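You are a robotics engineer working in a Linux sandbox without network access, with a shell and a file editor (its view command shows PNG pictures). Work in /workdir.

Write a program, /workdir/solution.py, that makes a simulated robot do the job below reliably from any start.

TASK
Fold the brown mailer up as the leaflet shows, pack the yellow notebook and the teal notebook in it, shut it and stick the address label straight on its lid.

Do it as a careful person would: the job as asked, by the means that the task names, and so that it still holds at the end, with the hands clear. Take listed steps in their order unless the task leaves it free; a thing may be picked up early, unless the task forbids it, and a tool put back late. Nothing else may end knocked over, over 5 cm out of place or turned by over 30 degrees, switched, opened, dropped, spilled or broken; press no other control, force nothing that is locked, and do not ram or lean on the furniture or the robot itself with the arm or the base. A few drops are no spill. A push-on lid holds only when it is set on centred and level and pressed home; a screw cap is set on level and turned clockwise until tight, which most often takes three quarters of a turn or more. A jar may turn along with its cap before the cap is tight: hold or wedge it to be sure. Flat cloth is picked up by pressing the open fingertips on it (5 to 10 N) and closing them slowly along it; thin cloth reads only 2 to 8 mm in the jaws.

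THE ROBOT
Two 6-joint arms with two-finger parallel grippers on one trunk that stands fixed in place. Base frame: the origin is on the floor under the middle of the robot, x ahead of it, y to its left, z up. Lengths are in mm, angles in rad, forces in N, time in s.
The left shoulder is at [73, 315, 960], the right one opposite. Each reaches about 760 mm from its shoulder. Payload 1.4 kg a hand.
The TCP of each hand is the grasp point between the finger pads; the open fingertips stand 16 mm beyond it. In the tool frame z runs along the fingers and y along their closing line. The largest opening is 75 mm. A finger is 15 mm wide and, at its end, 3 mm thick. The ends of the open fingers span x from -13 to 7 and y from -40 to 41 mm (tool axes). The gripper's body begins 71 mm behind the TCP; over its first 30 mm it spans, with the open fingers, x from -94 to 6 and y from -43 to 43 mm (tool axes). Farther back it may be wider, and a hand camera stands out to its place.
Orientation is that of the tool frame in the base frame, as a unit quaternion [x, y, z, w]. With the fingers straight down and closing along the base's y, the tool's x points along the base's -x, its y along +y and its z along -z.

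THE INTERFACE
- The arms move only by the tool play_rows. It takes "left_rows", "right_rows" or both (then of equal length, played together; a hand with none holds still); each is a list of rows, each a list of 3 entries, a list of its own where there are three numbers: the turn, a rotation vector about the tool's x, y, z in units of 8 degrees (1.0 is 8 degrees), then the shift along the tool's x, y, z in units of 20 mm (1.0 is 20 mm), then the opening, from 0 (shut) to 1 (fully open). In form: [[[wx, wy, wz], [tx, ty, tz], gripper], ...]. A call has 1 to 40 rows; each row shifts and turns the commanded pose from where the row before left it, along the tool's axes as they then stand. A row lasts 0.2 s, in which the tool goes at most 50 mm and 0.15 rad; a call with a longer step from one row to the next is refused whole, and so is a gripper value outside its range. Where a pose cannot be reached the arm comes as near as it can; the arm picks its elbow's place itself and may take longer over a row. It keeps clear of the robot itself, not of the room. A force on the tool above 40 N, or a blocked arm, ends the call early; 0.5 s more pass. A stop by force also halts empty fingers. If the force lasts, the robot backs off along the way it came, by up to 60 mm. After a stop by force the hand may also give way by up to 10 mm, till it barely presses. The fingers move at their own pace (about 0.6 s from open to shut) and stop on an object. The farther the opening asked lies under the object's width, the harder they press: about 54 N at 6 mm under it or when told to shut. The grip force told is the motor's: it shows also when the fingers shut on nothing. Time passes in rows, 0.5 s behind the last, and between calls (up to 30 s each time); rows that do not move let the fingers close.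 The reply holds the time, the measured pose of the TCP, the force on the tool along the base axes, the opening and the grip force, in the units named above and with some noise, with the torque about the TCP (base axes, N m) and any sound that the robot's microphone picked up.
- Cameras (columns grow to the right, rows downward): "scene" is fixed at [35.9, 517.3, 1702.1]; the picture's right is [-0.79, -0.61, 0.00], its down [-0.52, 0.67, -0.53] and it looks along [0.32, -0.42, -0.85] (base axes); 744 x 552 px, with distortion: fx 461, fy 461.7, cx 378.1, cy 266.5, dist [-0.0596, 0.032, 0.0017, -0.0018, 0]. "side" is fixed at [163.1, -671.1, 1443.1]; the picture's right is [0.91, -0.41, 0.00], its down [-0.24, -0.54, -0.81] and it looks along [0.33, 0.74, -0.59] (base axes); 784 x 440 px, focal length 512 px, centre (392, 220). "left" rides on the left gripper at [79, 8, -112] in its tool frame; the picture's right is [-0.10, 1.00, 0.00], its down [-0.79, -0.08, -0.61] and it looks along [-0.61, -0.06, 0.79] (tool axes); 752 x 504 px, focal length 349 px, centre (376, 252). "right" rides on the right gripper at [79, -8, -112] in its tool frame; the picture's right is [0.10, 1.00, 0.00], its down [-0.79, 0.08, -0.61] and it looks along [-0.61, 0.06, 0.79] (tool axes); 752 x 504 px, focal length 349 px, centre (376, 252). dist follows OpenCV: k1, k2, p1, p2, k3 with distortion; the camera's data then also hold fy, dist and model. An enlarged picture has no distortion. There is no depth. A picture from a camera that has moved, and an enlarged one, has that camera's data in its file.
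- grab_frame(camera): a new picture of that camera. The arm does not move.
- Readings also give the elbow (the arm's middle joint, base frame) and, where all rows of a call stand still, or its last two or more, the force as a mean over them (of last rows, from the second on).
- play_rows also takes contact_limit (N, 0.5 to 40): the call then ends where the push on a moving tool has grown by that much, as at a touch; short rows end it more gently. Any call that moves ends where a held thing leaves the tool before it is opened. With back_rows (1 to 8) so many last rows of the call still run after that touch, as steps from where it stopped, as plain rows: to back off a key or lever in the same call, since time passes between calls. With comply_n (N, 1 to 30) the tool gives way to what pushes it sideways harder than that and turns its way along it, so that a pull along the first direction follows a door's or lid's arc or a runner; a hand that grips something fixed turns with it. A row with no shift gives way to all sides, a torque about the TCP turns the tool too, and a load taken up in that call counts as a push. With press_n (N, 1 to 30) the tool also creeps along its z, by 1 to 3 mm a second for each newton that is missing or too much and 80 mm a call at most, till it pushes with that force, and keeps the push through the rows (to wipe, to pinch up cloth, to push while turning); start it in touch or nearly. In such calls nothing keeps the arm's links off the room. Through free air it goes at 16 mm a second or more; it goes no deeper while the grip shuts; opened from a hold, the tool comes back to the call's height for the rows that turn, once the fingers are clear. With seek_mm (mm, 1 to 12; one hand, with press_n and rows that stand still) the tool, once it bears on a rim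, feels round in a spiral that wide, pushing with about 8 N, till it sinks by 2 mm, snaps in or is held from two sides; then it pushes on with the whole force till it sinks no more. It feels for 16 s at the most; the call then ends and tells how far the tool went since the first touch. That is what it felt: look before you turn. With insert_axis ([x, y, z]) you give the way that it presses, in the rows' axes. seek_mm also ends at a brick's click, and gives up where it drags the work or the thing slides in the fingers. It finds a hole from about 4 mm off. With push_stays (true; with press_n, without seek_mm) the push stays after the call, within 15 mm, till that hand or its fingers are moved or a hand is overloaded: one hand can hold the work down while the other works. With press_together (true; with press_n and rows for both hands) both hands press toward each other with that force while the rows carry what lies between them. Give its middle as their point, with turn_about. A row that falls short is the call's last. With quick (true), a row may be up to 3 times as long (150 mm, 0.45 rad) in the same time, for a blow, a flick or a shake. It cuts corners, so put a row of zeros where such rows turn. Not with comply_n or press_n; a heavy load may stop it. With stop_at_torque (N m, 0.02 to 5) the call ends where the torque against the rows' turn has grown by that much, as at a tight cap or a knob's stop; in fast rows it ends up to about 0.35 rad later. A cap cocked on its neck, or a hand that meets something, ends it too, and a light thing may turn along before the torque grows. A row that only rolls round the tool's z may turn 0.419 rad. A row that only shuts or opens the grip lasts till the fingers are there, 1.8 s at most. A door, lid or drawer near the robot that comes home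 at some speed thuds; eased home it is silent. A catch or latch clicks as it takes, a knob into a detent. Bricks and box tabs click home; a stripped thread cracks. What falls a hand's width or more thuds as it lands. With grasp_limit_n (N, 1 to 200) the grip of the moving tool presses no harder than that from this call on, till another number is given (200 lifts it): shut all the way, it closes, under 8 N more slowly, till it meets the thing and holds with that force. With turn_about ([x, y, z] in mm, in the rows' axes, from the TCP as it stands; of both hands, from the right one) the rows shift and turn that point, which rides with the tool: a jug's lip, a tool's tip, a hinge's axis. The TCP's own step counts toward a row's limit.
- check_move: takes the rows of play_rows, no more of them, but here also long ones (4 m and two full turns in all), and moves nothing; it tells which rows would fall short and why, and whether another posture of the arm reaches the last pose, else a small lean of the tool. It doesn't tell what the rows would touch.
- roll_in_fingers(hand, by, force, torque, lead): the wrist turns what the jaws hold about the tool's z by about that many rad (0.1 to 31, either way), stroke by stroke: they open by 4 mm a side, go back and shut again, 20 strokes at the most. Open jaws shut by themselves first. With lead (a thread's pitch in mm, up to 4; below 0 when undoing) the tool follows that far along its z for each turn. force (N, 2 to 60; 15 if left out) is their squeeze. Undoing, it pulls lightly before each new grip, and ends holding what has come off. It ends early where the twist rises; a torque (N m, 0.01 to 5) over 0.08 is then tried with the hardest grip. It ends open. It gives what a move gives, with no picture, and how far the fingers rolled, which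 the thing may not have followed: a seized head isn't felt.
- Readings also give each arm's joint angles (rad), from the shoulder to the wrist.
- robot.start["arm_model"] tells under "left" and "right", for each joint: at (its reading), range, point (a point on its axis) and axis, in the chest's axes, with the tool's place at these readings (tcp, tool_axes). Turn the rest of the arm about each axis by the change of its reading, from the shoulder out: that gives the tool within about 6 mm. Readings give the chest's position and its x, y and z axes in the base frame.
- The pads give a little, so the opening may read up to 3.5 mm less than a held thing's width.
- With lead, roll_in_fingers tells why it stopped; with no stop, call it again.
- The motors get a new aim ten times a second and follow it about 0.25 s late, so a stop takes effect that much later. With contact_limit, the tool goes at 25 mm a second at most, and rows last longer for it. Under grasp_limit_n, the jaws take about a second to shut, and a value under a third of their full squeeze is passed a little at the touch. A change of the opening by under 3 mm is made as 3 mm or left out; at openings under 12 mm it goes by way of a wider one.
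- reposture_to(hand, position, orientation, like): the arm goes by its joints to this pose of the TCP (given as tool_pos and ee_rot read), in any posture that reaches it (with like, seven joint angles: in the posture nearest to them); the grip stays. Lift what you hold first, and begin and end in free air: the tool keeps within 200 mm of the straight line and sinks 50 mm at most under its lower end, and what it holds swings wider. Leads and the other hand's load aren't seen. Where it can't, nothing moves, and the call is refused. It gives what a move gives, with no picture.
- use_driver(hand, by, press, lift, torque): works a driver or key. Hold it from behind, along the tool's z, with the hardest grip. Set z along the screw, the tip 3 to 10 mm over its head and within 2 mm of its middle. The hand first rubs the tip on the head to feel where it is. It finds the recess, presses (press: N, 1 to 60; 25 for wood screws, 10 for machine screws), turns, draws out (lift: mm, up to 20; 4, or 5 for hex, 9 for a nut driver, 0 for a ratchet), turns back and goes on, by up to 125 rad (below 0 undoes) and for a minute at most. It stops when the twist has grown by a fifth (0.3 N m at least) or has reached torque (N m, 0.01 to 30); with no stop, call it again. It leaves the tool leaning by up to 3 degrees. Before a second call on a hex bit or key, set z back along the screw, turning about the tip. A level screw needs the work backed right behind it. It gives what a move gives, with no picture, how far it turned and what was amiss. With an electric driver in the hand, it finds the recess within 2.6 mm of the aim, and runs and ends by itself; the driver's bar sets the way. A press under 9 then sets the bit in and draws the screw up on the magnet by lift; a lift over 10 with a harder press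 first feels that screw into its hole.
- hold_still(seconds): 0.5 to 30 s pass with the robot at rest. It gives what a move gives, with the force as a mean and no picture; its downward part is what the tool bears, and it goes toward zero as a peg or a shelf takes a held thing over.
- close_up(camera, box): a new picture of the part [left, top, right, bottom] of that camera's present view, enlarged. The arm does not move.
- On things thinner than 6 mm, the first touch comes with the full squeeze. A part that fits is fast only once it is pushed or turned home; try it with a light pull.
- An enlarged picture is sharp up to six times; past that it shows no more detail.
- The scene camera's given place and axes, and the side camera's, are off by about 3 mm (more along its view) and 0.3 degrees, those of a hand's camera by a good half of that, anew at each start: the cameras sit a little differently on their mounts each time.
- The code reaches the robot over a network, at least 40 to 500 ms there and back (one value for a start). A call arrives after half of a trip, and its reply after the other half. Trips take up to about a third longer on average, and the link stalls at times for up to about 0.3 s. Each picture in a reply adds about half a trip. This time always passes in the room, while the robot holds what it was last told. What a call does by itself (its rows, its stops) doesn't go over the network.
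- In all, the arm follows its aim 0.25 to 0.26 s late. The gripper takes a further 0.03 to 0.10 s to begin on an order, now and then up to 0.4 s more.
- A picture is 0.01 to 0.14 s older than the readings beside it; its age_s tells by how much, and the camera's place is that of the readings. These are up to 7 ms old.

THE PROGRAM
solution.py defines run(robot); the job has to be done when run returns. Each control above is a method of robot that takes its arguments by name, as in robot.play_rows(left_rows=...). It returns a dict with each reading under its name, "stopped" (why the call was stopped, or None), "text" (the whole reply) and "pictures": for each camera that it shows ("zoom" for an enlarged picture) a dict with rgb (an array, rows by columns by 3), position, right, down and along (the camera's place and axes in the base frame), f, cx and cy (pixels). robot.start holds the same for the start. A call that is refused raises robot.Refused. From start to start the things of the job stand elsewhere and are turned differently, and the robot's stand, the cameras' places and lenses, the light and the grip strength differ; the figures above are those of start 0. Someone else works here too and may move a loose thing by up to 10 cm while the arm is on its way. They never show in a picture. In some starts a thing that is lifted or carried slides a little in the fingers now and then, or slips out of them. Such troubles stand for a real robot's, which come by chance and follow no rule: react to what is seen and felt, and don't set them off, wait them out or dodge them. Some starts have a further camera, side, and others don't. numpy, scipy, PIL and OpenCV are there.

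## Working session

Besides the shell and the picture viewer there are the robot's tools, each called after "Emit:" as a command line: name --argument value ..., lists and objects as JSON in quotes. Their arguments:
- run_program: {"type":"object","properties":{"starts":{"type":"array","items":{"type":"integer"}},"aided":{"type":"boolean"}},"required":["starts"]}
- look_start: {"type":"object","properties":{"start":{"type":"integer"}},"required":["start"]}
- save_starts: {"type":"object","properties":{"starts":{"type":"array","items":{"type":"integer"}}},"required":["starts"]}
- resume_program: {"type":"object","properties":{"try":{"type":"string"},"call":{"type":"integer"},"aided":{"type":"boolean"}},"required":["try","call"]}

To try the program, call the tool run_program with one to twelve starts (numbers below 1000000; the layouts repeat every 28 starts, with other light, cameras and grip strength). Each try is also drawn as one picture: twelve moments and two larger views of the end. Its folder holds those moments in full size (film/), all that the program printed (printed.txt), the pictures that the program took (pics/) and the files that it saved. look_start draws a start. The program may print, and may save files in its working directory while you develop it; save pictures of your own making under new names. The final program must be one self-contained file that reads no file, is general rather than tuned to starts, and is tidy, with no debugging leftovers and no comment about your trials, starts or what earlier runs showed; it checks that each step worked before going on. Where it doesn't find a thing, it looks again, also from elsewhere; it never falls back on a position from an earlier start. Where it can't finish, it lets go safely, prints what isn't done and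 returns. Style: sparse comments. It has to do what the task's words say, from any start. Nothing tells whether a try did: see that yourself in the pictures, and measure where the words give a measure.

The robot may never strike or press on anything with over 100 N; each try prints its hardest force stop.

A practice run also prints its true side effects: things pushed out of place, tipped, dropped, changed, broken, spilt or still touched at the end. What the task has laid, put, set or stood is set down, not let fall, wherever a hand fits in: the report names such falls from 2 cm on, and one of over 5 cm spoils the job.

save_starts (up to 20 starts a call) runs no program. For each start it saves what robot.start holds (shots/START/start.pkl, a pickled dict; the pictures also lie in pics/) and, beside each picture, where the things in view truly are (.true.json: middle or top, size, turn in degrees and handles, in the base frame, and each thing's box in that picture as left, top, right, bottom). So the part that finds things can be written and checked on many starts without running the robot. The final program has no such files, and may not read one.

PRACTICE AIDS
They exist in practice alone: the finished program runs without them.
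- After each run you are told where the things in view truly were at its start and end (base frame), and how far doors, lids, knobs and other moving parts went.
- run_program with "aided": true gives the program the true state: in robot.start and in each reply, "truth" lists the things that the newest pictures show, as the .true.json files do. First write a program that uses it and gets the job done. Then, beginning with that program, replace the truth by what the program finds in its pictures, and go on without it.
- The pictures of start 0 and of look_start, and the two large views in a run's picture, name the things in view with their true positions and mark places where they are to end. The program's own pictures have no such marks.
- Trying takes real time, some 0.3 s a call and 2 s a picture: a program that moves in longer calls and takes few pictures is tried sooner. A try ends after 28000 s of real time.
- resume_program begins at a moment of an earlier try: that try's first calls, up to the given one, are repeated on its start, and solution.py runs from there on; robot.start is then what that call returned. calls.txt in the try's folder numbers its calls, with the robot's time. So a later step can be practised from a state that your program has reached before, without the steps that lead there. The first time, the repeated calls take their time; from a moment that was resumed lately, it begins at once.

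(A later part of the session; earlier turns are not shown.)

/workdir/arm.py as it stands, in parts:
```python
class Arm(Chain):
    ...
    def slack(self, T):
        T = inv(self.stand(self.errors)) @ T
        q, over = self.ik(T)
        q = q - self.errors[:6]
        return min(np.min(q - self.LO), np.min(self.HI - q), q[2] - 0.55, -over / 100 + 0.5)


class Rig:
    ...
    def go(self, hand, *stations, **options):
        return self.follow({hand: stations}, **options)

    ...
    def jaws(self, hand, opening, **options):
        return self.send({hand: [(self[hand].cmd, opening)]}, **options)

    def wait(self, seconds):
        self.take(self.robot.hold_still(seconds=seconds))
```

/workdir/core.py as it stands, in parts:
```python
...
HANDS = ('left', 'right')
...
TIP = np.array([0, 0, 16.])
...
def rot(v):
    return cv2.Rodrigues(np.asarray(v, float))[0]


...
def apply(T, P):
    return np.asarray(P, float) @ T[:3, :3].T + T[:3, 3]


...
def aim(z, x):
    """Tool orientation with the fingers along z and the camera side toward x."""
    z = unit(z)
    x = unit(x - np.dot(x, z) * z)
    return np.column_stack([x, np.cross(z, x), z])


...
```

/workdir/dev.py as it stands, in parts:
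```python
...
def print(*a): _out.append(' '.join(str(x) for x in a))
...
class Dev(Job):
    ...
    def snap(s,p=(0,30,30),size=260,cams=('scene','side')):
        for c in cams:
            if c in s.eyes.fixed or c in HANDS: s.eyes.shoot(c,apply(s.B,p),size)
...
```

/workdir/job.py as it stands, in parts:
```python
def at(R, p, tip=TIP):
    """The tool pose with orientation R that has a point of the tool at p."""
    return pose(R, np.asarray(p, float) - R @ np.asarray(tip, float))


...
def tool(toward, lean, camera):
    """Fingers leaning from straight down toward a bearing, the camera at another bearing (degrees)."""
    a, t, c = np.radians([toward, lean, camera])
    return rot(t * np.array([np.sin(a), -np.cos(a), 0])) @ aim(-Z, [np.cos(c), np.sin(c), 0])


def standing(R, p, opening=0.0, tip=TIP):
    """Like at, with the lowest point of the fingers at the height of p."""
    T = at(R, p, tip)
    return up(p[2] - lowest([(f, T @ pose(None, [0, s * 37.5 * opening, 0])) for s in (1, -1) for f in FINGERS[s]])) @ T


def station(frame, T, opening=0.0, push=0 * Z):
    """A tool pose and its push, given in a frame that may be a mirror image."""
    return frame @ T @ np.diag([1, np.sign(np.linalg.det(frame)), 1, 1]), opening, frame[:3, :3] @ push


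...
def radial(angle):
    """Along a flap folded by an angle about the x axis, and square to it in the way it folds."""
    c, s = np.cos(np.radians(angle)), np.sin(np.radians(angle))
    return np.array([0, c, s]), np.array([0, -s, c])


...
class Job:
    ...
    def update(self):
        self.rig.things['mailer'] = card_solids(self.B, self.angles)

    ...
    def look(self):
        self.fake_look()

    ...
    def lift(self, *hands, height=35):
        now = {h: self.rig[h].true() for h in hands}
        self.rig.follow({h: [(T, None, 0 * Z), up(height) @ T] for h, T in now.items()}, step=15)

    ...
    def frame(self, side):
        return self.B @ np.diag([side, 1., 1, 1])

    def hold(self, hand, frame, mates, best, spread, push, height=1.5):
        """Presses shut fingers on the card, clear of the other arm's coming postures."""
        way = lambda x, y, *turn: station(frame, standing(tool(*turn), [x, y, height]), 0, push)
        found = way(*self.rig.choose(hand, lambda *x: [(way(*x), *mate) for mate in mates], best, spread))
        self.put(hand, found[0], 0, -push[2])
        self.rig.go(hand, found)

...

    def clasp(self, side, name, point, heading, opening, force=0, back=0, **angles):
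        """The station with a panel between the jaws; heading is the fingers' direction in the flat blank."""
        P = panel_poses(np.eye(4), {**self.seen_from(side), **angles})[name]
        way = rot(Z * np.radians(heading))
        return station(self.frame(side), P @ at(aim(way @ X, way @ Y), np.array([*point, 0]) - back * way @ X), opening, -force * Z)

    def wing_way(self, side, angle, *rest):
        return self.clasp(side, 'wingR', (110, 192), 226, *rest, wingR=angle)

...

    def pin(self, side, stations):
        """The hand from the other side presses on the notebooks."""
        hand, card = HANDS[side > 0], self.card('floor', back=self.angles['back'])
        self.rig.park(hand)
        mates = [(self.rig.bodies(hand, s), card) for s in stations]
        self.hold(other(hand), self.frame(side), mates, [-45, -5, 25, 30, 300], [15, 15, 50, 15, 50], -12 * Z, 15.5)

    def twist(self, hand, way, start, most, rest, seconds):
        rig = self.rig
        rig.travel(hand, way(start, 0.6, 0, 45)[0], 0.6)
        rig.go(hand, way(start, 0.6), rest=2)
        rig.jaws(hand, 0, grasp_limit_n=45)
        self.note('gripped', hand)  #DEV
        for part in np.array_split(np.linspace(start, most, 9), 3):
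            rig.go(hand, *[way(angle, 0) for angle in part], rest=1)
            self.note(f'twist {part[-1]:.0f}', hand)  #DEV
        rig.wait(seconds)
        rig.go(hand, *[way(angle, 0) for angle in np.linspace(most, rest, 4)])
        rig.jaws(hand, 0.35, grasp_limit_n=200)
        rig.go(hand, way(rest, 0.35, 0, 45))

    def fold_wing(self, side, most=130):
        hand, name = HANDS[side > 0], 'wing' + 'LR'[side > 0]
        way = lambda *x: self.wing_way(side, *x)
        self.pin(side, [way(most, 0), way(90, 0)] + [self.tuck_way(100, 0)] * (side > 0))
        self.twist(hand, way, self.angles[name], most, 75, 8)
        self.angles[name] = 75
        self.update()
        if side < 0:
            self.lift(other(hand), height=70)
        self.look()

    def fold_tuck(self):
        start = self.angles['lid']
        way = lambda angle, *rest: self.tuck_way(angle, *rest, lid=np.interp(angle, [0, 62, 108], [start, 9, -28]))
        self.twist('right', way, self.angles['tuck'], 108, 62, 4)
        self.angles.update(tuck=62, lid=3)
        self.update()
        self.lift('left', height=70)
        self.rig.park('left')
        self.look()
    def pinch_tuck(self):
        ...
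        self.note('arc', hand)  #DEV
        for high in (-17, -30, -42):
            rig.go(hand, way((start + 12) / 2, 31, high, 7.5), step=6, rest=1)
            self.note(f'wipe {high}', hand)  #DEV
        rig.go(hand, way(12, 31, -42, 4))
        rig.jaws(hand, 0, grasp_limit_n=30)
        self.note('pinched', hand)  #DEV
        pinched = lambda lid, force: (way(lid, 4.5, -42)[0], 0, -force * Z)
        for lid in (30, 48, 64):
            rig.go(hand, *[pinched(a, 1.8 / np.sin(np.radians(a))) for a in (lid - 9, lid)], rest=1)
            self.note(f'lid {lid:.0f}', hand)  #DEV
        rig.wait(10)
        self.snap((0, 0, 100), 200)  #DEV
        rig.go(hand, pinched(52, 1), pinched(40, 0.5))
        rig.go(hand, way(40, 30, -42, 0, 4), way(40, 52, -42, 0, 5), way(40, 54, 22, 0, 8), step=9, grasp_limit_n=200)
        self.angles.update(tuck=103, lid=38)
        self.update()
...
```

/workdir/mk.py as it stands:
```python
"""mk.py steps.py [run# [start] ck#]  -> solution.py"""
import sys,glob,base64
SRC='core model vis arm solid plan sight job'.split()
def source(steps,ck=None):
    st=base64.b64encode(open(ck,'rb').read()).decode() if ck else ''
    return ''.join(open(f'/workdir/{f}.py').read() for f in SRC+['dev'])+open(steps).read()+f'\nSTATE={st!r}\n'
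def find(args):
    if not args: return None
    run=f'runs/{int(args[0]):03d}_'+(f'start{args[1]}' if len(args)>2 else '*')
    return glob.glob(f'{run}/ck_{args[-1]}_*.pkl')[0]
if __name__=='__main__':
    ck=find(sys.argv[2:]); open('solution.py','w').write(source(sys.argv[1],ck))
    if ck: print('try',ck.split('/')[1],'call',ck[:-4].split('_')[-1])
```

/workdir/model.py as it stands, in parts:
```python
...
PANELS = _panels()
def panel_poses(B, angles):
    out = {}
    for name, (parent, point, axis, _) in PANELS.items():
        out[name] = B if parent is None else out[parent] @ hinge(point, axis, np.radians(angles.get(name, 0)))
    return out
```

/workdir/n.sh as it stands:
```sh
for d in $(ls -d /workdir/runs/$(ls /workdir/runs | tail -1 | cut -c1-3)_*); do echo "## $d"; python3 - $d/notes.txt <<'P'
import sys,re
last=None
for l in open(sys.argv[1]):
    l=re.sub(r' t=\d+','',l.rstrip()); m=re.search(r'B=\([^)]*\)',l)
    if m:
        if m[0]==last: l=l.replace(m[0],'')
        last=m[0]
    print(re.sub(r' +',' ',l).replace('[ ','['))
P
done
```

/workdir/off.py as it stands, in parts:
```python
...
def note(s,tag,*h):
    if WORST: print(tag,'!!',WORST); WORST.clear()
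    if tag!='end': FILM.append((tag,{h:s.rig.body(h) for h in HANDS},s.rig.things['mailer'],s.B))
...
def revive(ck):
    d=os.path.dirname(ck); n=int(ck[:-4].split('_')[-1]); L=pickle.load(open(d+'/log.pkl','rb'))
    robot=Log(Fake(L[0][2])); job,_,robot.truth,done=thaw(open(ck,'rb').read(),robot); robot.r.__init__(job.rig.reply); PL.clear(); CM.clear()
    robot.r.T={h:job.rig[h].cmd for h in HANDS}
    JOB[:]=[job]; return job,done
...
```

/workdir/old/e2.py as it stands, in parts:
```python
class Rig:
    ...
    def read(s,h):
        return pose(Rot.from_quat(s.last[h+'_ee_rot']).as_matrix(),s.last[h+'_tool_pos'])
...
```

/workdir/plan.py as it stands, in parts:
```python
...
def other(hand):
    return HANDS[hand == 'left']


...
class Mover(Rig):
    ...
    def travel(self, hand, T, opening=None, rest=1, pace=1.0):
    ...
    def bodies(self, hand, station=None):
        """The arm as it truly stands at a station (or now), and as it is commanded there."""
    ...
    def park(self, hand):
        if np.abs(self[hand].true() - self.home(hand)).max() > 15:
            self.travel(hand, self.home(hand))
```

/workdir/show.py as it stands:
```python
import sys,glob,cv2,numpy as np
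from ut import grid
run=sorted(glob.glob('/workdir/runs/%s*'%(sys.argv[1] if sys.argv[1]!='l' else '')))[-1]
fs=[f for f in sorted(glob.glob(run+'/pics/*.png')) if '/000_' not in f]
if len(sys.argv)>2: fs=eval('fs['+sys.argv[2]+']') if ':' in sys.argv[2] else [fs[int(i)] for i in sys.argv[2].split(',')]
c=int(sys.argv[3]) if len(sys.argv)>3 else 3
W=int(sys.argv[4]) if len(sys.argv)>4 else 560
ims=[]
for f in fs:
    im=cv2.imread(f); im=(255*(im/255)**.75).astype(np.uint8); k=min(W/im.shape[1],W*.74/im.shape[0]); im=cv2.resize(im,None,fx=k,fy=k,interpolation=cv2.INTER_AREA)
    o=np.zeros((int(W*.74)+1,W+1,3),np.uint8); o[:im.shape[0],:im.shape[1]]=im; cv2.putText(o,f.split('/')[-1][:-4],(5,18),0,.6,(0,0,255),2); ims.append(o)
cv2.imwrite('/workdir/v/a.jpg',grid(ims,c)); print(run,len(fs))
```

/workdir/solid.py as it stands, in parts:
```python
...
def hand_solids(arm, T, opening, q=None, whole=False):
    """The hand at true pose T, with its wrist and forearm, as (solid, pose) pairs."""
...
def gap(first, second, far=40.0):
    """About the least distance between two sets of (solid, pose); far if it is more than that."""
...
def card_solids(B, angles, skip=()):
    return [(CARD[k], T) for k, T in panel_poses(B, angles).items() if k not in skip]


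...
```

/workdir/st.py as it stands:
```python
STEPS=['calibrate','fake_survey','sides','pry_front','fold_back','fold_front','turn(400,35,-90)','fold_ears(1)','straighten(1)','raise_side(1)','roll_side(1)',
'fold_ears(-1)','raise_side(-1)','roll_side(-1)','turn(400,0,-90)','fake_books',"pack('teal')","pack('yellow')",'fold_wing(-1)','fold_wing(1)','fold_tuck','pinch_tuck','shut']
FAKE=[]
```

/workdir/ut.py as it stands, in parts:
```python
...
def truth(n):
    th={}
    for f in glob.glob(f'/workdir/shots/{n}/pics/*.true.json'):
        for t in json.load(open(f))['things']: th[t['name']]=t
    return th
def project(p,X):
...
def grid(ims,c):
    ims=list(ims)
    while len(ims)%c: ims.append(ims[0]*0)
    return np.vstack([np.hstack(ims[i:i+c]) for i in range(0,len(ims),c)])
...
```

View /workdir/v/a.jpg

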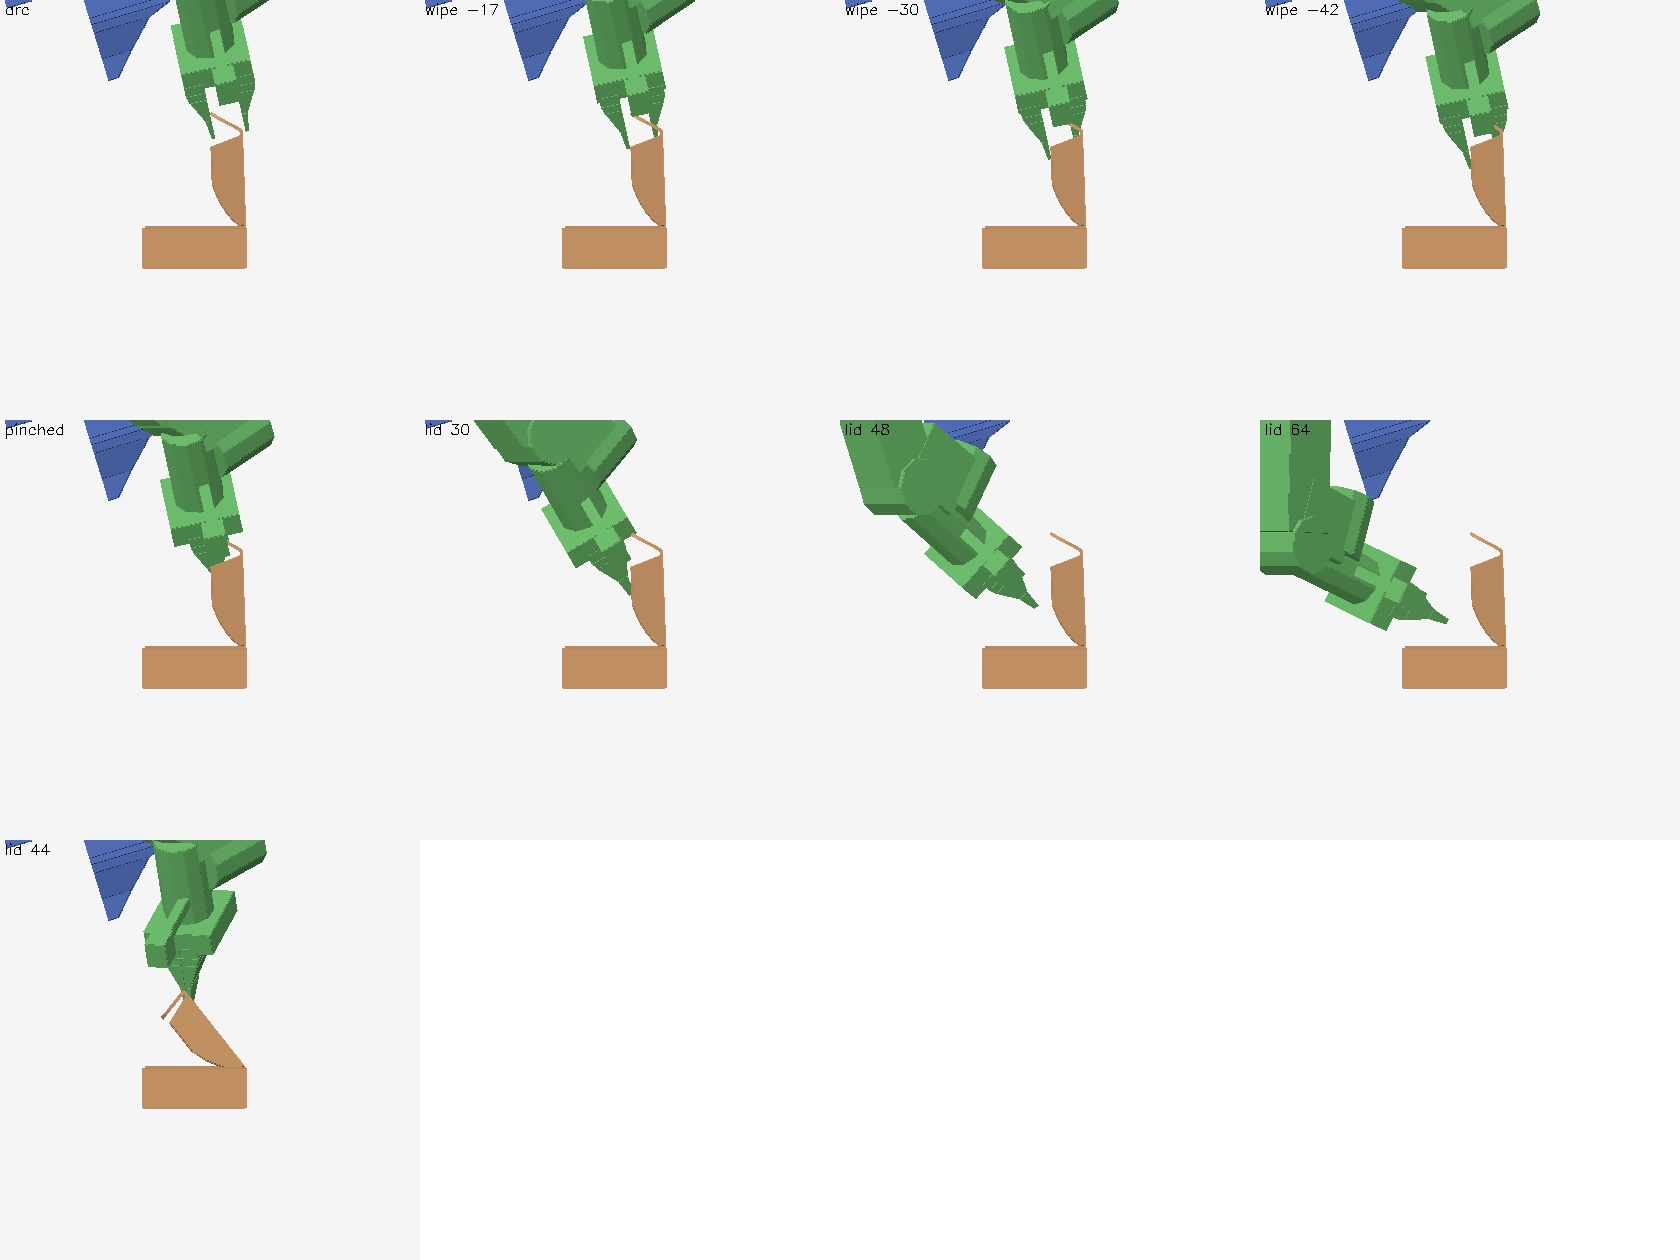

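```bash
cd /workdir && sed -i 's/for lid in (30, 48, 64):/for lid in (30, 46, 61):/' job.py && python mk.py st.py 58 21
```

```text
try 058_start19 call 365
```

Emit:
resume_program --try "058_start19" --call 365 --aided true

```text
start 19: the program ran to its end; ended at 959 s after 37 calls; force stops 0; side effects: none; picture: runs/059_start19/film.png
truly, at the start (base frame, mm): brown mailer middle [400.0, 119.0, 761.0], turned 163.0 degrees; yellow notebook middle [401.0, 386.0, 815.0], turned 180.0 degrees; brown mailer inside top [399.0, 116.0, 763.0], turned 163.0 degrees; teal notebook middle [405.0, 330.0, 815.0], turned 180.0 degrees; address label middle [278.0, -277.0, 835.0], turned -113.0 degrees; brown mailer right front ear middle [309.0, 237.0, 761.0], turned to -0.0 degrees (shut 90.0, open 0.0); brown mailer right lid wing middle [249.0, -16.0, 761.0], turned to 0.0 degrees (shut 90.0, open 0.0); brown mailer right back ear middle [258.0, 74.0, 761.0], turned to 0.0 degrees (shut 90.0, open 0.0); brown mailer right outer wall middle [283.0, 156.0, 761.0], turned to 0.0 degrees (shut 90.0, open 0.0); brown mailer lid middle [349.0, -44.0, 761.0], turned to -0.0 degrees (shut 90.0, open 0.0); brown mailer right wall top middle [257.0, 164.0, 761.0], turned to 0.0 degrees (shut 90.0, open 0.0); brown mailer right inner wall middle [232.0, 172.0, 761.0], turned to 0.0 degrees (shut 90.0, open 0.0); brown mailer back wall middle [374.0, 37.0, 761.0], turned to -0.0 degrees (shut 90.0, open 0.0); brown mailer front wall middle [426.0, 202.0, 761.0], turned to 0.0 degrees (shut 90.0, open 0.0); sample holder middle [403.0, 358.0, 776.0], turned -85.0 degrees; brown mailer tuck flap middle [325.0, -122.0, 761.0], turned to -0.0 degrees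 (shut 90.0, open 0.0)
truly, at the end (base frame, mm): brown mailer middle [278.0, 24.0, 762.0], turned -122.0 degrees; yellow notebook middle [263.0, 24.0, 774.0], turned -32.0 degrees; brown mailer inside top [282.0, 22.0, 763.0], turned -122.0 degrees; teal notebook middle [285.0, 10.0, 767.0], turned -32.0 degrees; address label middle [278.0, -277.0, 835.0], turned -113.0 degrees; brown mailer lid middle [312.0, 3.0, 866.0], turned to 19.5 degrees (shut 90.0, open 0.0); brown mailer tuck flap middle [279.0, 24.0, 911.0], turned to 103.7 degrees (shut 90.0, open 0.0); brown mailer left lid wing middle [349.0, 92.0, 863.0], turned to 61.9 degrees (shut 90.0, open 0.0); brown mailer back wall middle [331.0, -9.0, 786.0], turned to 91.5 degrees (shut 90.0, open 0.0); brown mailer right lid wing middle [249.0, -70.0, 863.0], turned to 61.5 degrees (shut 90.0, open 0.0); brown mailer left wall top middle [329.0, 105.0, 809.0], turned to 94.9 degrees (shut 90.0, open 0.0); brown mailer left back ear middle [358.0, 87.0, 784.0], turned to 89.6 degrees (shut 90.0, open 0.0); brown mailer right wall top middle [228.0, -57.0, 809.0], turned to 94.9 degrees (shut 90.0, open 0.0); brown mailer left inner wall middle [327.0, 102.0, 785.0], turned to 84.2 degrees (shut 90.0, open 0.0); brown mailer right back ear middle [257.0, -75.0, 784.0], turned to 89.6 degrees (shut 90.0, open 0.0); brown mailer left outer wall middle [330.0, 108.0, 786.0], turned to 89.4 degrees (shut 90.0, open 0.0)
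truly, parts that move: brown mailer right front ear turns from 90 (shut) to 0 (open) degrees: -0 at the start, -26.7 to 147.5 on the way, 89.5 at the end; brown mailer right lid wing turns from 90 (shut) to 0 (open) degrees: 0 at the start, -0.2 to 128.9 on the way, 61.5 at the end; brown mailer right back ear turns from 90 (shut) to 0 (open) degrees: 0 at the start, -25.2 to 148.1 on the way, 89.6 at the end; brown mailer right outer wall turns from 90 (shut) to 0 (open) degrees: 0 at the start, 0 to 90.6 on the way, 89.4 at the end; brown mailer lid turns from 90 (shut) to 0 (open) degrees: -0 at the start, -18.7 to 36.8 on the way, 19.5 at the end; brown mailer right wall top turns from 90 (shut) to 0 (open) degrees: 0 at the start, 0 to 97.9 on the way, 94.9 at the end; brown mailer right inner wall turns from 90 (shut) to 0 (open) degrees: 0 at the start, 0 to 110.2 on the way, 84.3 at the end; brown mailer back wall turns from 90 (shut) to 0 (open) degrees: -0 at the start, -0 to 145.1 on the way, 91.5 at the end
```

```bash
cd /workdir && sh n.sh; python show.py l -8: 4 420
```

```text
## /workdir/runs/059_start19
== pinch_tuck
arc #367 B=(400.2,0.5,-89.0) lid=8 tuck=114 |r e=[4.4 -8.7 -9.7] F=[-0.2 0.9 -6.4] w=39
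wipe -17 #368 lid=9 back=91 tuck=130 |r e=[6.8 -5.4 -15.3] F=[0.6 -0.6 -4.5] w=34
wipe -30 #369 B=(400.3,0.2,-89.1) tuck=132 |r e=[7.2 -5.7 -15.8] F=[0.7 -1.1 -3.5] w=33
wipe -42 #370 |r e=[7.1 -5.4 -14.5] F=[0.5 -1.2 -3.9] w=33
pinched #372 B=(371.0,-4.3,-88.2) lid=6 tuck=172 |r e=[9.7 -9.3 -16.7] F=[0.3 -0.6 0.2] w=8
lid 30 #373 B=(372.3,-3.4,-88.0) lid=22 |r e=[10. -12.4 -14.8] F=[-1.6 1.9 -4.2] w=8
lid 46 #374 B=(376.1,-1.2,-87.5 z763 t1) lid=37 topR=96 innerR=84 |r e=[7.1 -5.3 -6.4] F=[-5.9 8.7 -9.4] w=8
lid 61 #375 B=(423.8,19.6,-86.4 z792 t28) wingR=71 wingL=72 |r e=[-8.5 10.8 38.2] F=[-3.7 4.2 -7.7] w=8
done 73s #383 B=(374.8,3.6,-88.1) wingR=61 lid=19 topR=95 tuck=104 wingL=62 topL=95
== shut
lid 25 #386 B=(374.5,3.6,-88.0) lid=27 |r e=[5. -1.9 -5.7] F=[0. -0.9 -0.9] w=0
lid 36 #387 B=(372.2,2.9,-89.7) lid=34 |r e=[4.9 2.3 -3.4] F=[-0.1 -1.3 -1.5] w=0
lid 47 #388 B=(332.6,3.5,-107.7) lid=26 |r e=[6.2 -2.8 -7. ] F=[0.1 -0.7 -0.6] w=0
lid 58 #389 lid=34 |r e=[4.6 6.7 -1. ] F=[-0.5 -1.6 -2. ] w=0
lid 70 #390 B=(305.0,13.3,-112.1) lid=26 |r e=[2.5 4.3 0.9] F=[-0.3 -0.9 -2.3] w=0
lid 81 #391 B=(292.8,19.2,-118.0) lid=25 |r e=[5.3 5. -0.7] F=[-0.7 -1. -1.8] w=0
lid 92 #392 B=(288.6,22.3,-119.1) |r e=[2.3 10.4 6.8] F=[-1.4 -0.8 -5. ] w=0
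press 5 #395 |r e=[2.9 10. 5.7] F=[-1.3 -0.8 -7.4] w=0
press 10 #396 lid=26 |r e=[2.6 10.4 5.8] F=[-1.2 -0.7 -12.8] w=0
off #398 B=(281.8,23.7,-121.9) lid=20 innerL=84 |r e=[0.1 -0.2 -0.2] F=[-0.1 -0.2 -0.8] w=0
later #401 
done 68s #402 
/workdir/runs/059_start19 8
```

```bash
cd /workdir
cat > q.py <<'E'
import sys; sys.argv=sys.argv[:1]
from off import *
job,done=revive(mk.find(['57','18'])); rig=job.rig; job.angles['lid']=2
for px,py in ((110,192),(114,192),(114,204),(118,200),(114,180)):
  for heading in (212,220,226,232,238):
    out=[]
    for a in (0,75,140,150,158):
        T=job.clasp(1,'wingR',(px,py),heading,0,wingR=a)[0]
        body=hand_solids(rig['right'],T,0.03)
        out.append((round(100*rig['right'].slack(T)),round(gap(body,card_solids(job.B,job.angles,[k for k in PANELS if k!='lid']))),round(gap(body,card_solids(job.B,job.angles,[k for k in PANELS if k!='tuck'])))))
    print(px,py,heading,[o[0] for o in out],[o[1:] for o in out[2:]])
E
python q.py
```

```text
110 192 212 [51, 68, 16, -28, -65] [(8, 6), (5, -4), (-1, -12)]
110 192 220 [65, 83, 23, -12, -54] [(7, 0), (3, -6), (1, -13)]
110 192 226 [61, 96, 26, -3, -31] [(5, -2), (2, -9), (-1, -13)]
110 192 232 [56, 109, 27, 3, -18] [(3, -4), (0, -9), (-2, -14)]
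110 192 238 [51, 104, 27, 8, -9] [(0, -5), (-1, -10), (-3, -13)]
114 192 212 [50, 67, 14, -30, -65] [(10, 6), (7, -3), (-1, -12)]
114 192 220 [65, 82, 22, -14, -54] [(9, 3), (6, -6), (2, -14)]
114 192 226 [61, 94, 25, -5, -34] [(7, -1), (3, -6), (1, -12)]
114 192 232 [56, 107, 26, 2, -20] [(5, -4), (2, -9), (-1, -14)]
114 192 238 [50, 105, 27, 7, -10] [(2, -5), (0, -9), (-2, -13)]
114 204 212 [50, 69, 10, -36, -68] [(10, 9), (7, -1), (3, -9)]
114 204 220 [61, 84, 17, -18, -56] [(8, 4), (5, -2), (2, -10)]
114 204 226 [56, 97, 20, -9, -44] [(8, 1), (4, -4), (1, -11)]
114 204 232 [51, 110, 22, -3, -26] [(6, -3), (3, -6), (0, -8)]
114 204 238 [46, 100, 22, 2, -16] [(4, -7), (1, -7), (-1, -6)]
118 200 212 [50, 67, 10, -36, -67] [(12, 10), (9, 0), (4, -9)]
118 200 220 [61, 82, 17, -19, -56] [(11, 6), (7, -2), (3, -9)]
118 200 226 [57, 94, 21, -9, -46] [(9, 1), (6, -3), (3, -11)]
118 200 232 [52, 107, 22, -2, -26] [(7, -3), (4, -5), (1, -10)]
118 200 238 [47, 102, 23, 3, -15] [(6, -4), (3, -5), (0, -6)]
114 180 212 [50, 65, 18, -26, -63] [(10, 4), (5, -6), (-5, -13)]
114 180 220 [65, 80, 26, -9, -52] [(8, -1), (3, -9), (-4, -13)]
114 180 226 [65, 92, 29, 0, -28] [(5, -4), (2, -11), (-2, -14)]
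114 180 232 [60, 104, 30, 7, -15] [(2, -6), (-1, -12), (-4, -14)]
114 180 238 [55, 109, 31, 12, -5] [(-1, -9), (-3, -13), (-6, -14)]
```

```bash
cd /workdir && python - <<'E'
s=open('job.py').read()
a=s.index('    def wing_way(self, side')
s=s[:a]+'''    def pin(self, side, stations):
        """The hand from the other side presses on the notebooks."""
        hand, card = HANDS[side > 0], self.card('floor', back=self.angles['back'])
        self.rig.park(hand)
        mates = [(self.rig.bodies(hand, s), card) for s in stations]
        self.hold(other(hand), self.frame(side), mates, [-40, -8, 40, 30, 300], [15, 15, 40, 15, 50], -18 * Z, 15.5)

    def twist(self, hand, way, start):
        """Takes a flap of the lid between the jaws and turns it in."""
        rig = self.rig
        rig.travel(hand, way(start, 0.6, 45)[0], 0.6)
        rig.go(hand, way(start, 0.6), rest=2)
        rig.jaws(hand, 0, grasp_limit_n=45)
        self.note('gripped', hand)  #DEV
        rig.go(hand, *[way(angle, 0) for angle in np.linspace(start, 108, 9)], rest=12)
        self.note('twisted', hand)  #DEV
        rig.go(hand, *[way(angle, 0) for angle in np.linspace(108, 62, 4)])
        rig.jaws(hand, 0.35, grasp_limit_n=200)
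        rig.go(hand, way(62, 0.35, 45))

    def nip(self, side, crease, outward, heading, lean, length, gap, force):
        """Wipes a half-folded flap on toward the lid and squeezes it to a gap there, so that it springs back less."""
        rig, hand, turn = self.rig, HANDS[side > 0], rot(Z * np.radians(heading))
        P = panel_poses(np.eye(4), self.angles)['lid']
        R = rot(X * np.radians(max(0, lean - self.angles['lid']))) @ P[:3, :3] @ aim(turn @ X, turn @ Y)

        def way(ahead, high, push=0, behind=2.0):
            T = at(R, apply(P, np.r_[crease, ahead] + (high + 3) * outward), TIP - (ahead + behind) / 2 * Y * np.sign(R[1, 1]))
            return station(self.frame(side), T, (ahead + behind) / 75, -push * force * np.round(P[:3, :3] @ outward))

        arc = lambda angle, *rest: way(0.8 * length * radial(angle)[0][2], 0.8 * length * radial(angle)[0][1] + 1.5, *rest)
        rig.travel(hand, way(0.75 * length, length, 0, 12)[0], (0.75 * length + 12) / 75)
        rig.go(hand, arc(60, 0, 12), arc(75, 0.7, 12), arc(90, 1, 10), arc(105, 1, 6), way(0.72 * length, -17, 0.9), step=6)
        self.note('arc', hand)  #DEV
        rig.go(hand, way(0.72 * length, -length, 0.8), way(0.72 * length, -length, 0.3), step=6, rest=1)
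        self.note('wiped', hand)  #DEV
        rig.go(hand, way(gap, -length, 0.2), step=2, grasp_limit_n=35)
        rig.wait(9)
        self.note('nipped', hand)  #DEV
        rig.go(hand, way(length + 9, -length + 4, 0, 4), step=4, grasp_limit_n=200)
        rig.go(hand, way(length + 9, 25, 0, 8))

    def fold_wing(self, side):
        hand, name = HANDS[side > 0], 'wing' + 'LR'[side > 0]
        way = lambda angle, *rest: self.clasp(side, 'wingR', (110, 192), 226, *rest, wingR=angle)
        self.pin(side, [way(108, 0)] + [self.tuck_way(108, 0)] * (side > 0))
        self.twist(hand, way, self.angles[name])
        self.angles[name] = 60
        self.update()
        self.nip(side, (87.3, 182), X, 214, 0, 39, 19, 4.5)
        self.angles[name] = 90
        self.update()
        if side < 0:
            self.lift(other(hand), height=70)
        self.look()

    def tuck_way(self, angle, *rest):
        return self.clasp(1, 'tuck', (25, 243), 235, *rest, tuck=angle, lid=np.interp(angle, [0, 62, 108], [self.angles['lid'], 9, -28]))

    def fold_tuck(self):
        self.twist('right', self.tuck_way, self.angles['tuck'])
        self.angles.update(tuck=60, lid=3)
        self.update()
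        self.lift('left', height=70)
        self.rig.park('left')
        self.look()

    def nip_tuck(self):
        self.nip(1, (10, 232), Y, 232, 12, 43, 2, 6)
        self.look()

    def shut(self):
        """Two fingertips astride the lid's front crease bear down on it, which doesn't push the mailer away."""
        rig, hand = self.rig, 'right'

        def way(angle, force=0, rise=0):
            ridge = apply(panel_poses(np.eye(4), {**self.angles, 'lid': angle})['lid'], [5, 232, 0])
            behind, ahead = np.interp(angle, [5, 35, 55, 70], [4, 13, 20, 23]), np.interp(angle, [5, 35, 55, 70, 85], [24, 15, 8, 5, 14])
            low = np.interp(angle, [5, 35, 55, 70, 80, 90], [5, 13, 11, 6.5, 2.5, -1.5])
            R = tool(180, np.interp(angle, [10, 70], [38, 20]), 0)
            R = rot(X * np.radians(np.interp(angle, [5, 25], [10, 0]))) @ R
            return station(self.B, standing(R, ridge + [0, (behind - ahead) / 2, rise - low], (behind + ahead) / 75), (behind + ahead) / 75, -force * Z)

        start = self.angles['lid']
        rig.travel(hand, *way(start, 0, 30)[:2])
        rig.go(hand, way(start), way(start, 4), step=8)
        for part in np.array_split(np.linspace(start, 92, 19)[1:], 6):
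            rig.go(hand, *[way(angle, np.interp(angle, [25, 50], [4, 3])) for angle in part], step=6, rest=1)
            self.note(f'lid {part[-1]:.0f}', hand)  #DEV
        self.snap((0, 0, 60), 170)  #DEV
        for force in (6, 12):
            rig.go(hand, way(92, force), rest=5)
            self.note(f'press {force}', hand)  #DEV
        rig.wait(8)
        rig.go(hand, way(92), way(92, 0, 15), way(92, 0, 70), step=6)
        self.note('off', hand)  #DEV
        self.look()
        rig.wait(20)
        self.note('later')  #DEV
'''
s=s.replace("def clasp(self, side, name, point, heading, opening, force=0, back=0, **angles):","def clasp(self, side, name, point, heading, opening, back=0, **angles):").replace("- back * way @ X), opening, -force * Z)","- back * way @ X), opening)")
open('job.py','w').write(s)
s=open('st.py').read().replace("'pinch_tuck'","'nip_tuck'")
open('st.py','w').write(s)
E
F=2:30:2 V='[(-60,25)]' python off.py st.py 57 18 | grep -v "^[-a-z0-9 ]* !! {'[a-z]* lid': [-0-9.]*}$"; python mk.py st.py 57 18
```

```text
fit right [-39.8 -20.6  61.6  29.5 265.5] 9.4
    why [{'mate': 10, 'twist': 9, 'card tuck': 10}]
twisted !! {'left lid': -2.6, 'hands': 9.7}
arc !! {'hands': 9.7, 'left lid': -6.1}
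end !! {'left lid': -1.3, 'right lid': 2.5}
== fold_wing(-1) 13.4s cpu, t=777
fit left [-51.1  -9.6  80.   40.5 265.5] 2.9
    why [{'mate': 10, 'cmdstand': 4, 'twist': 3, 'card wingL': 6}, {'mate': 3, 'cmdstand': 4, 'twist': 3, 'card wingL': 6}]
try 057_start19 call 316Traceback (most recent call last):
  File "/workdir/off.py", line 70, in <module>
    t=time.time(); eval('job.'+step+('' if '(' in step else '()')); job.note('end'); print('==',step,f"{time.time()-t:.1f}s cpu, t={job.rig.reply['t']:.0f}")
                   ~~~~^^^^^^^^^^^^^^^^^^^^^^^^^^^^^^^^^^^^^^^^^^^
  File "<string>", line 1, in <module>
  File "<string>", line 1402, in fold_wing
  File "<string>", line 1362, in pin
  File "<string>", line 1032, in hold
  File "<string>", line 695, in choose
Stuck: there is no room for the left hand
```

View /workdir/v/a.jpg

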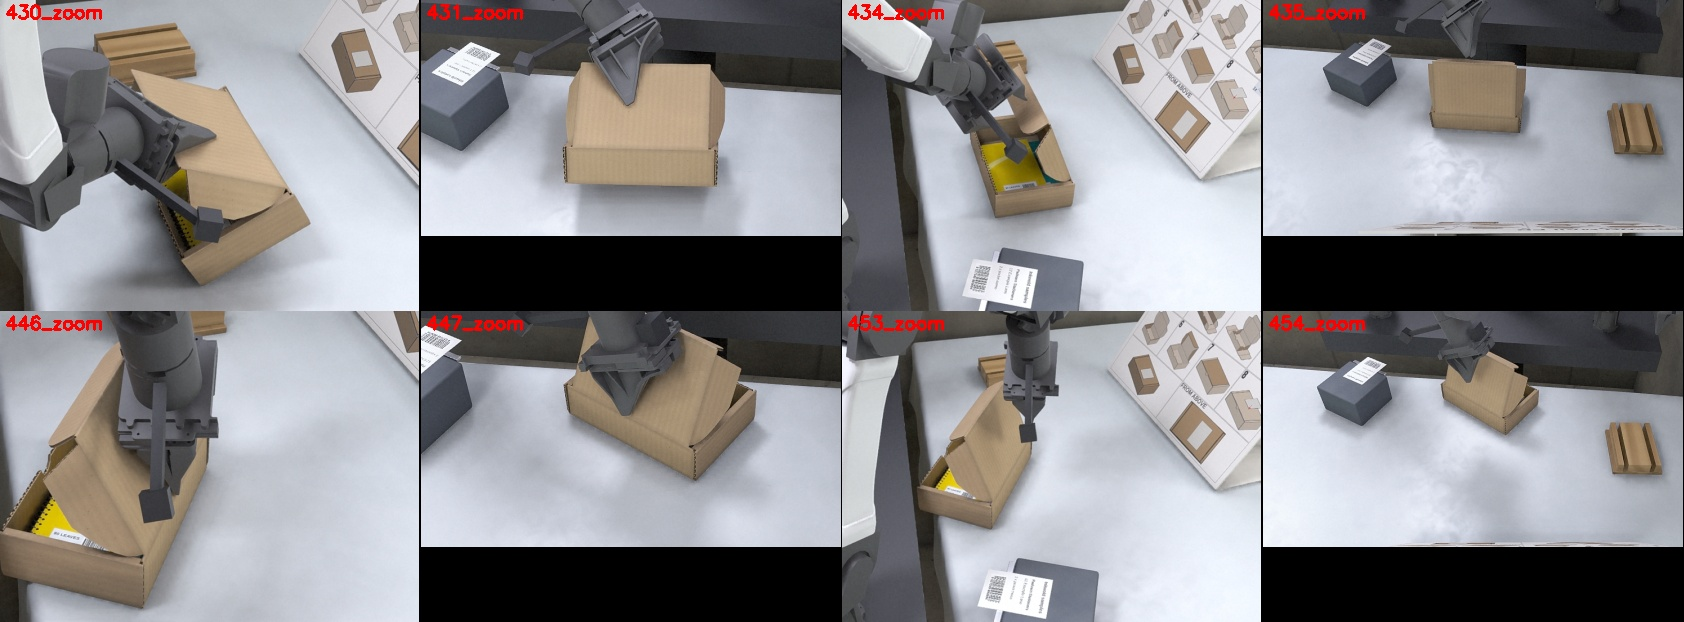

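```bash
cd /workdir && sed -i 's/\[-40, -8, 40, 30, 300\], \[15, 15, 40, 15, 50\], -18 \* Z, 15.5/[-42, -10, 55, 34, 290], [15, 15, 35, 14, 45], np.array([2.5, 1, -13]), 15.5/' job.py && F=2:26:2 V='[(-60,25)]' python off.py st.py 57 18 | grep -v "^[-a-z0-9 ]* !! {'[a-z]* lid': [-0-9.]*}$"; python mk.py st.py 57 18
```

```text
fit right [-35.9  -8.8  64.6  40.8 276.9] 20.0
== fold_wing(-1) 9.0s cpu, t=775
fit left [-44.6  -9.3  78.8  35.5 323. ] 13.9
== fold_wing(1) 3.1s cpu, t=825
twisted !! {'right lid': -6.6, 'hands': 3.9}
end !! {'right lid': -6.5, 'hands': 3.8, 'cmd hands': 4.3}
== fold_tuck 0.9s cpu, t=852
== nip_tuck 0.5s cpu, t=868
== shut 0.4s cpu, t=892
try 057_start19 call 316
```

View /workdir/v/a.jpg

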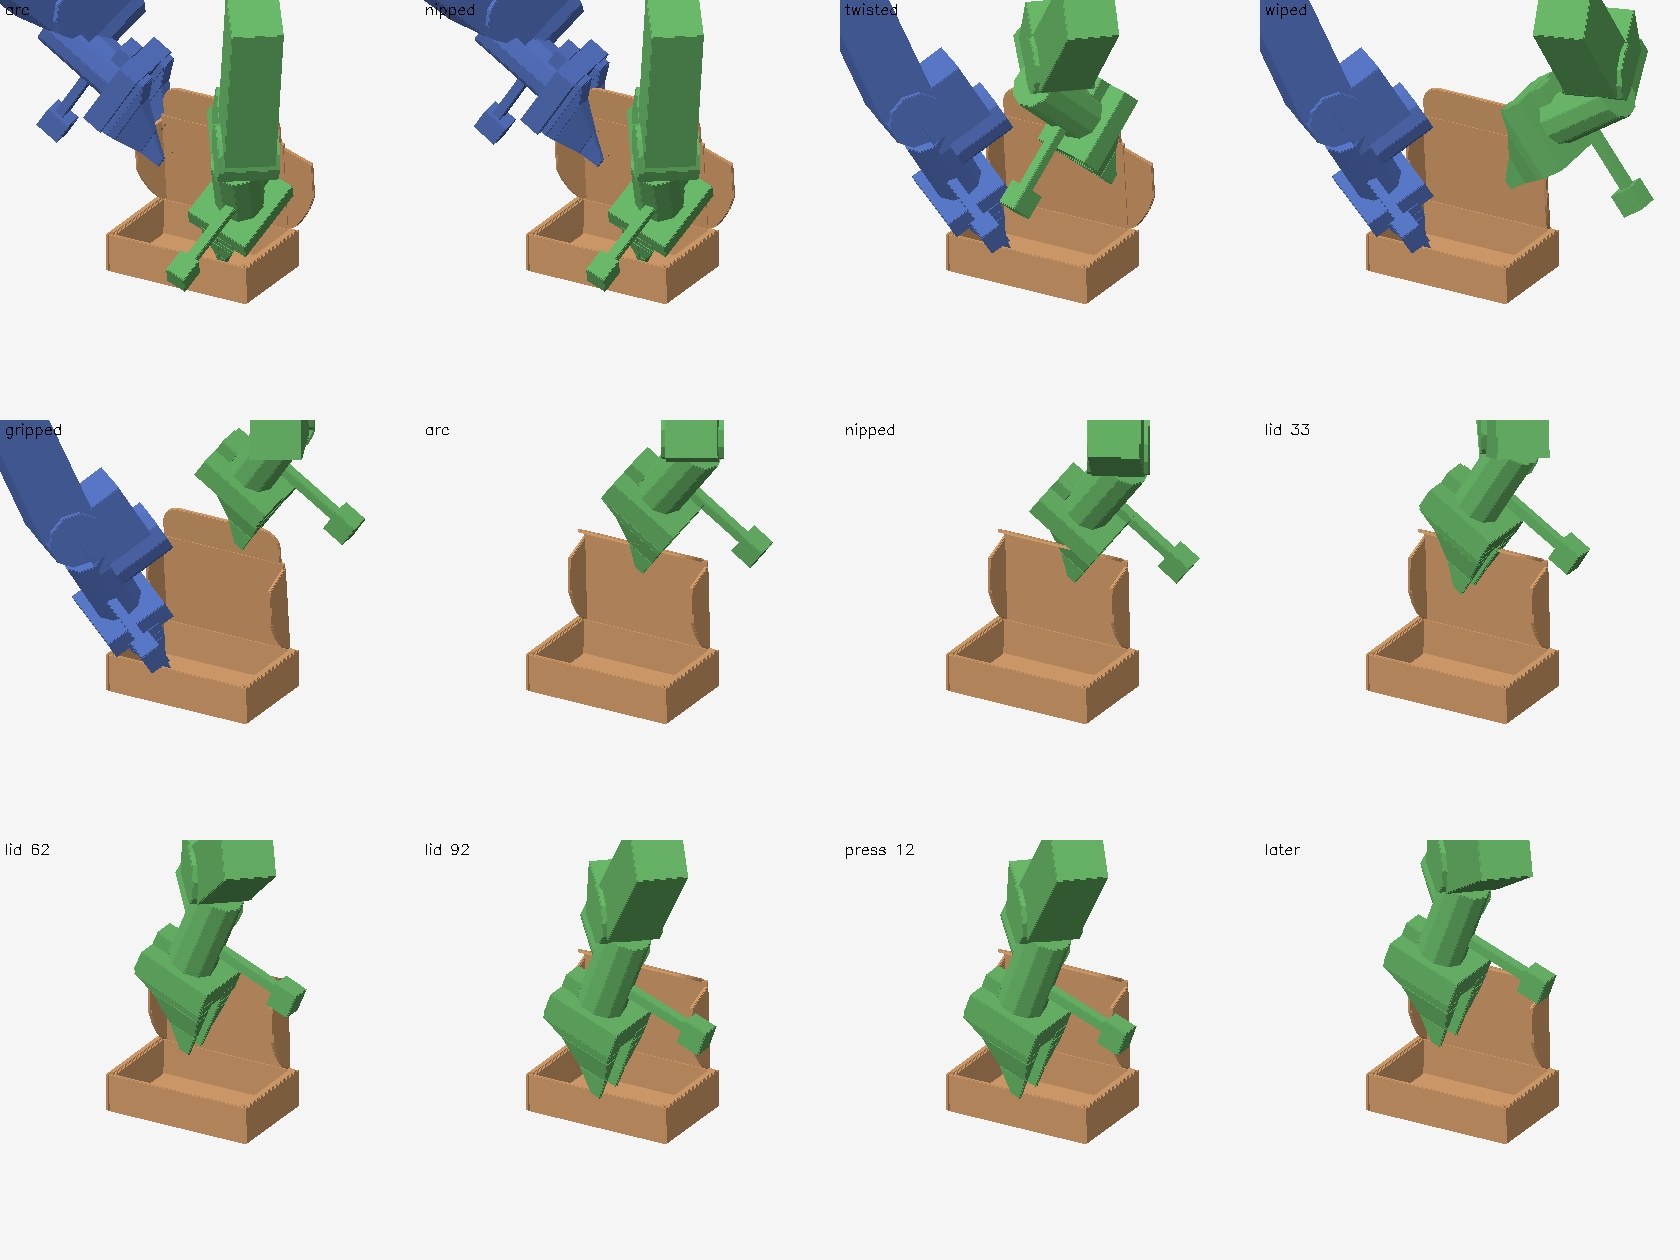

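```bash
cd /workdir && python - <<'E'
import json,glob,pickle,cv2,numpy as np
from ut import *
seen={}
for n in range(28):
    for k,t in truth(n).items():
        if 'label' in k or 'feeder' in k: seen.setdefault(k,[]).append((n,t))
for k,v in seen.items(): print(k,len(v),v[0])
L=pickle.load(open('runs/058_start19/log.pkl','rb'))
for t in L[-1][2].get('truth',[]):
    if 'mailer' not in t['name']: print(t)
# best views of the label
c=[]
for f in glob.glob('runs/0*/pics/*.png'):
    try: p=json.load(open(f[:-4]+'.json'))
    except Exception: continue
    s=int(f.split('start')[1].split('/')[0]); 
    if s>27 or 'address label' not in truth(s): continue
    c.append((f,s,p))
T={s:truth(s)['address label']['centre'] for s in {x[1] for x in c}}
best=[]
for f,s,p in c:
    p={k:(np.array(v,float) if isinstance(v,list) else v) for k,v in p.items()}
    X=np.array([T[s]]); uv=project(p,X)[0]; z=(X[0]-p['position'])@p['along']
    if z>0 and 60<uv[0]<2*p['cx']-60 and 50<uv[1]<2*p['cy']-50: best.append((p['f']/z,f,uv,tuple(np.round(p['along'],1))))
best.sort(key=lambda b:-b[0]); used=set(); ims=[]
for k,f,uv,a in best:
    if a in used: continue
    used.add(a); im=cv2.imread(f); h=int(95*k); M=np.float32([[210/h,0,210-uv[0]*210/h],[0,210/h,190-uv[1]*210/h]])
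    ims.append(cv2.warpAffine(im,M,(420,420),flags=cv2.INTER_CUBIC)); print(f,round(k,2),a)
    if len(ims)==8: break
cv2.imwrite('v/a.jpg',grid(ims,4))
E
```

```text
address label 28 (0, {'name': 'address label', 'centre': [429.0, -273.0, 835.0], 'size': [60.0, 85.0, 0.0], 'yaw': -84.0, 'tilt': 0, 'foot_top_z': [834.0, 836.0]})
label feeder 8 (0, {'name': 'label feeder', 'centre': [469.0, -269.0, 797.0], 'size': [120.0, 118.0, 75.0], 'yaw': -84.0, 'tilt': 0, 'foot_top_z': [760.0, 835.0]})
{'name': 'yellow notebook', 'centre': [272.0, 33.0, 774.0], 'size': [94.0, 146.0, 7.0], 'yaw': -32.0, 'tilt': 180, 'foot_top_z': [770.0, 777.0]}
{'name': 'teal notebook', 'centre': [272.0, 32.0, 767.0], 'size': [94.0, 146.0, 7.0], 'yaw': -32.0, 'tilt': 180, 'foot_top_z': [763.0, 770.0]}
{'name': 'address label', 'centre': [278.0, -277.0, 835.0], 'size': [60.0, 85.0, 0.0], 'yaw': -113.0, 'tilt': 0, 'foot_top_z': [834.0, 836.0]}
{'name': 'label feeder', 'centre': [315.0, -293.0, 797.0], 'size': [120.0, 118.0, 75.0], 'yaw': -113.0, 'tilt': 0, 'foot_top_z': [760.0, 835.0]}
{'name': 'sample holder', 'centre': [403.0, 358.0, 776.0], 'size': [104.0, 120.0, 33.0], 'yaw': -85.0, 'tilt': 0, 'foot_top_z': [760.0, 793.0]}
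runs/020_start13/pics/058_right.png 1.54 (np.float64(-0.0), np.float64(0.1), np.float64(-1.0))
runs/057_start19/pics/380_zoom.png 1.22 (np.float64(-0.7), np.float64(-0.1), np.float64(-0.7))
runs/005_start22/pics/104_right.png 1.16 (np.float64(0.7), np.float64(-0.0), np.float64(-0.7))
runs/039_start12/pics/007_right.png 1.09 (np.float64(0.8), np.float64(0.1), np.float64(-0.6))
runs/003_start0/pics/000_right.png 1.05 (np.float64(0.6), np.float64(0.1), np.float64(-0.8))
runs/039_start19/pics/029_left.png 1.01 (np.float64(0.2), np.float64(-0.2), np.float64(-1.0))
runs/020_start22/pics/009_zoom.png 1.0 (np.float64(-0.7), np.float64(0.0), np.float64(-0.8))
runs/005_start22/pics/035_left.png 1.0 (np.float64(0.7), np.float64(-0.1), np.float64(-0.7))
```

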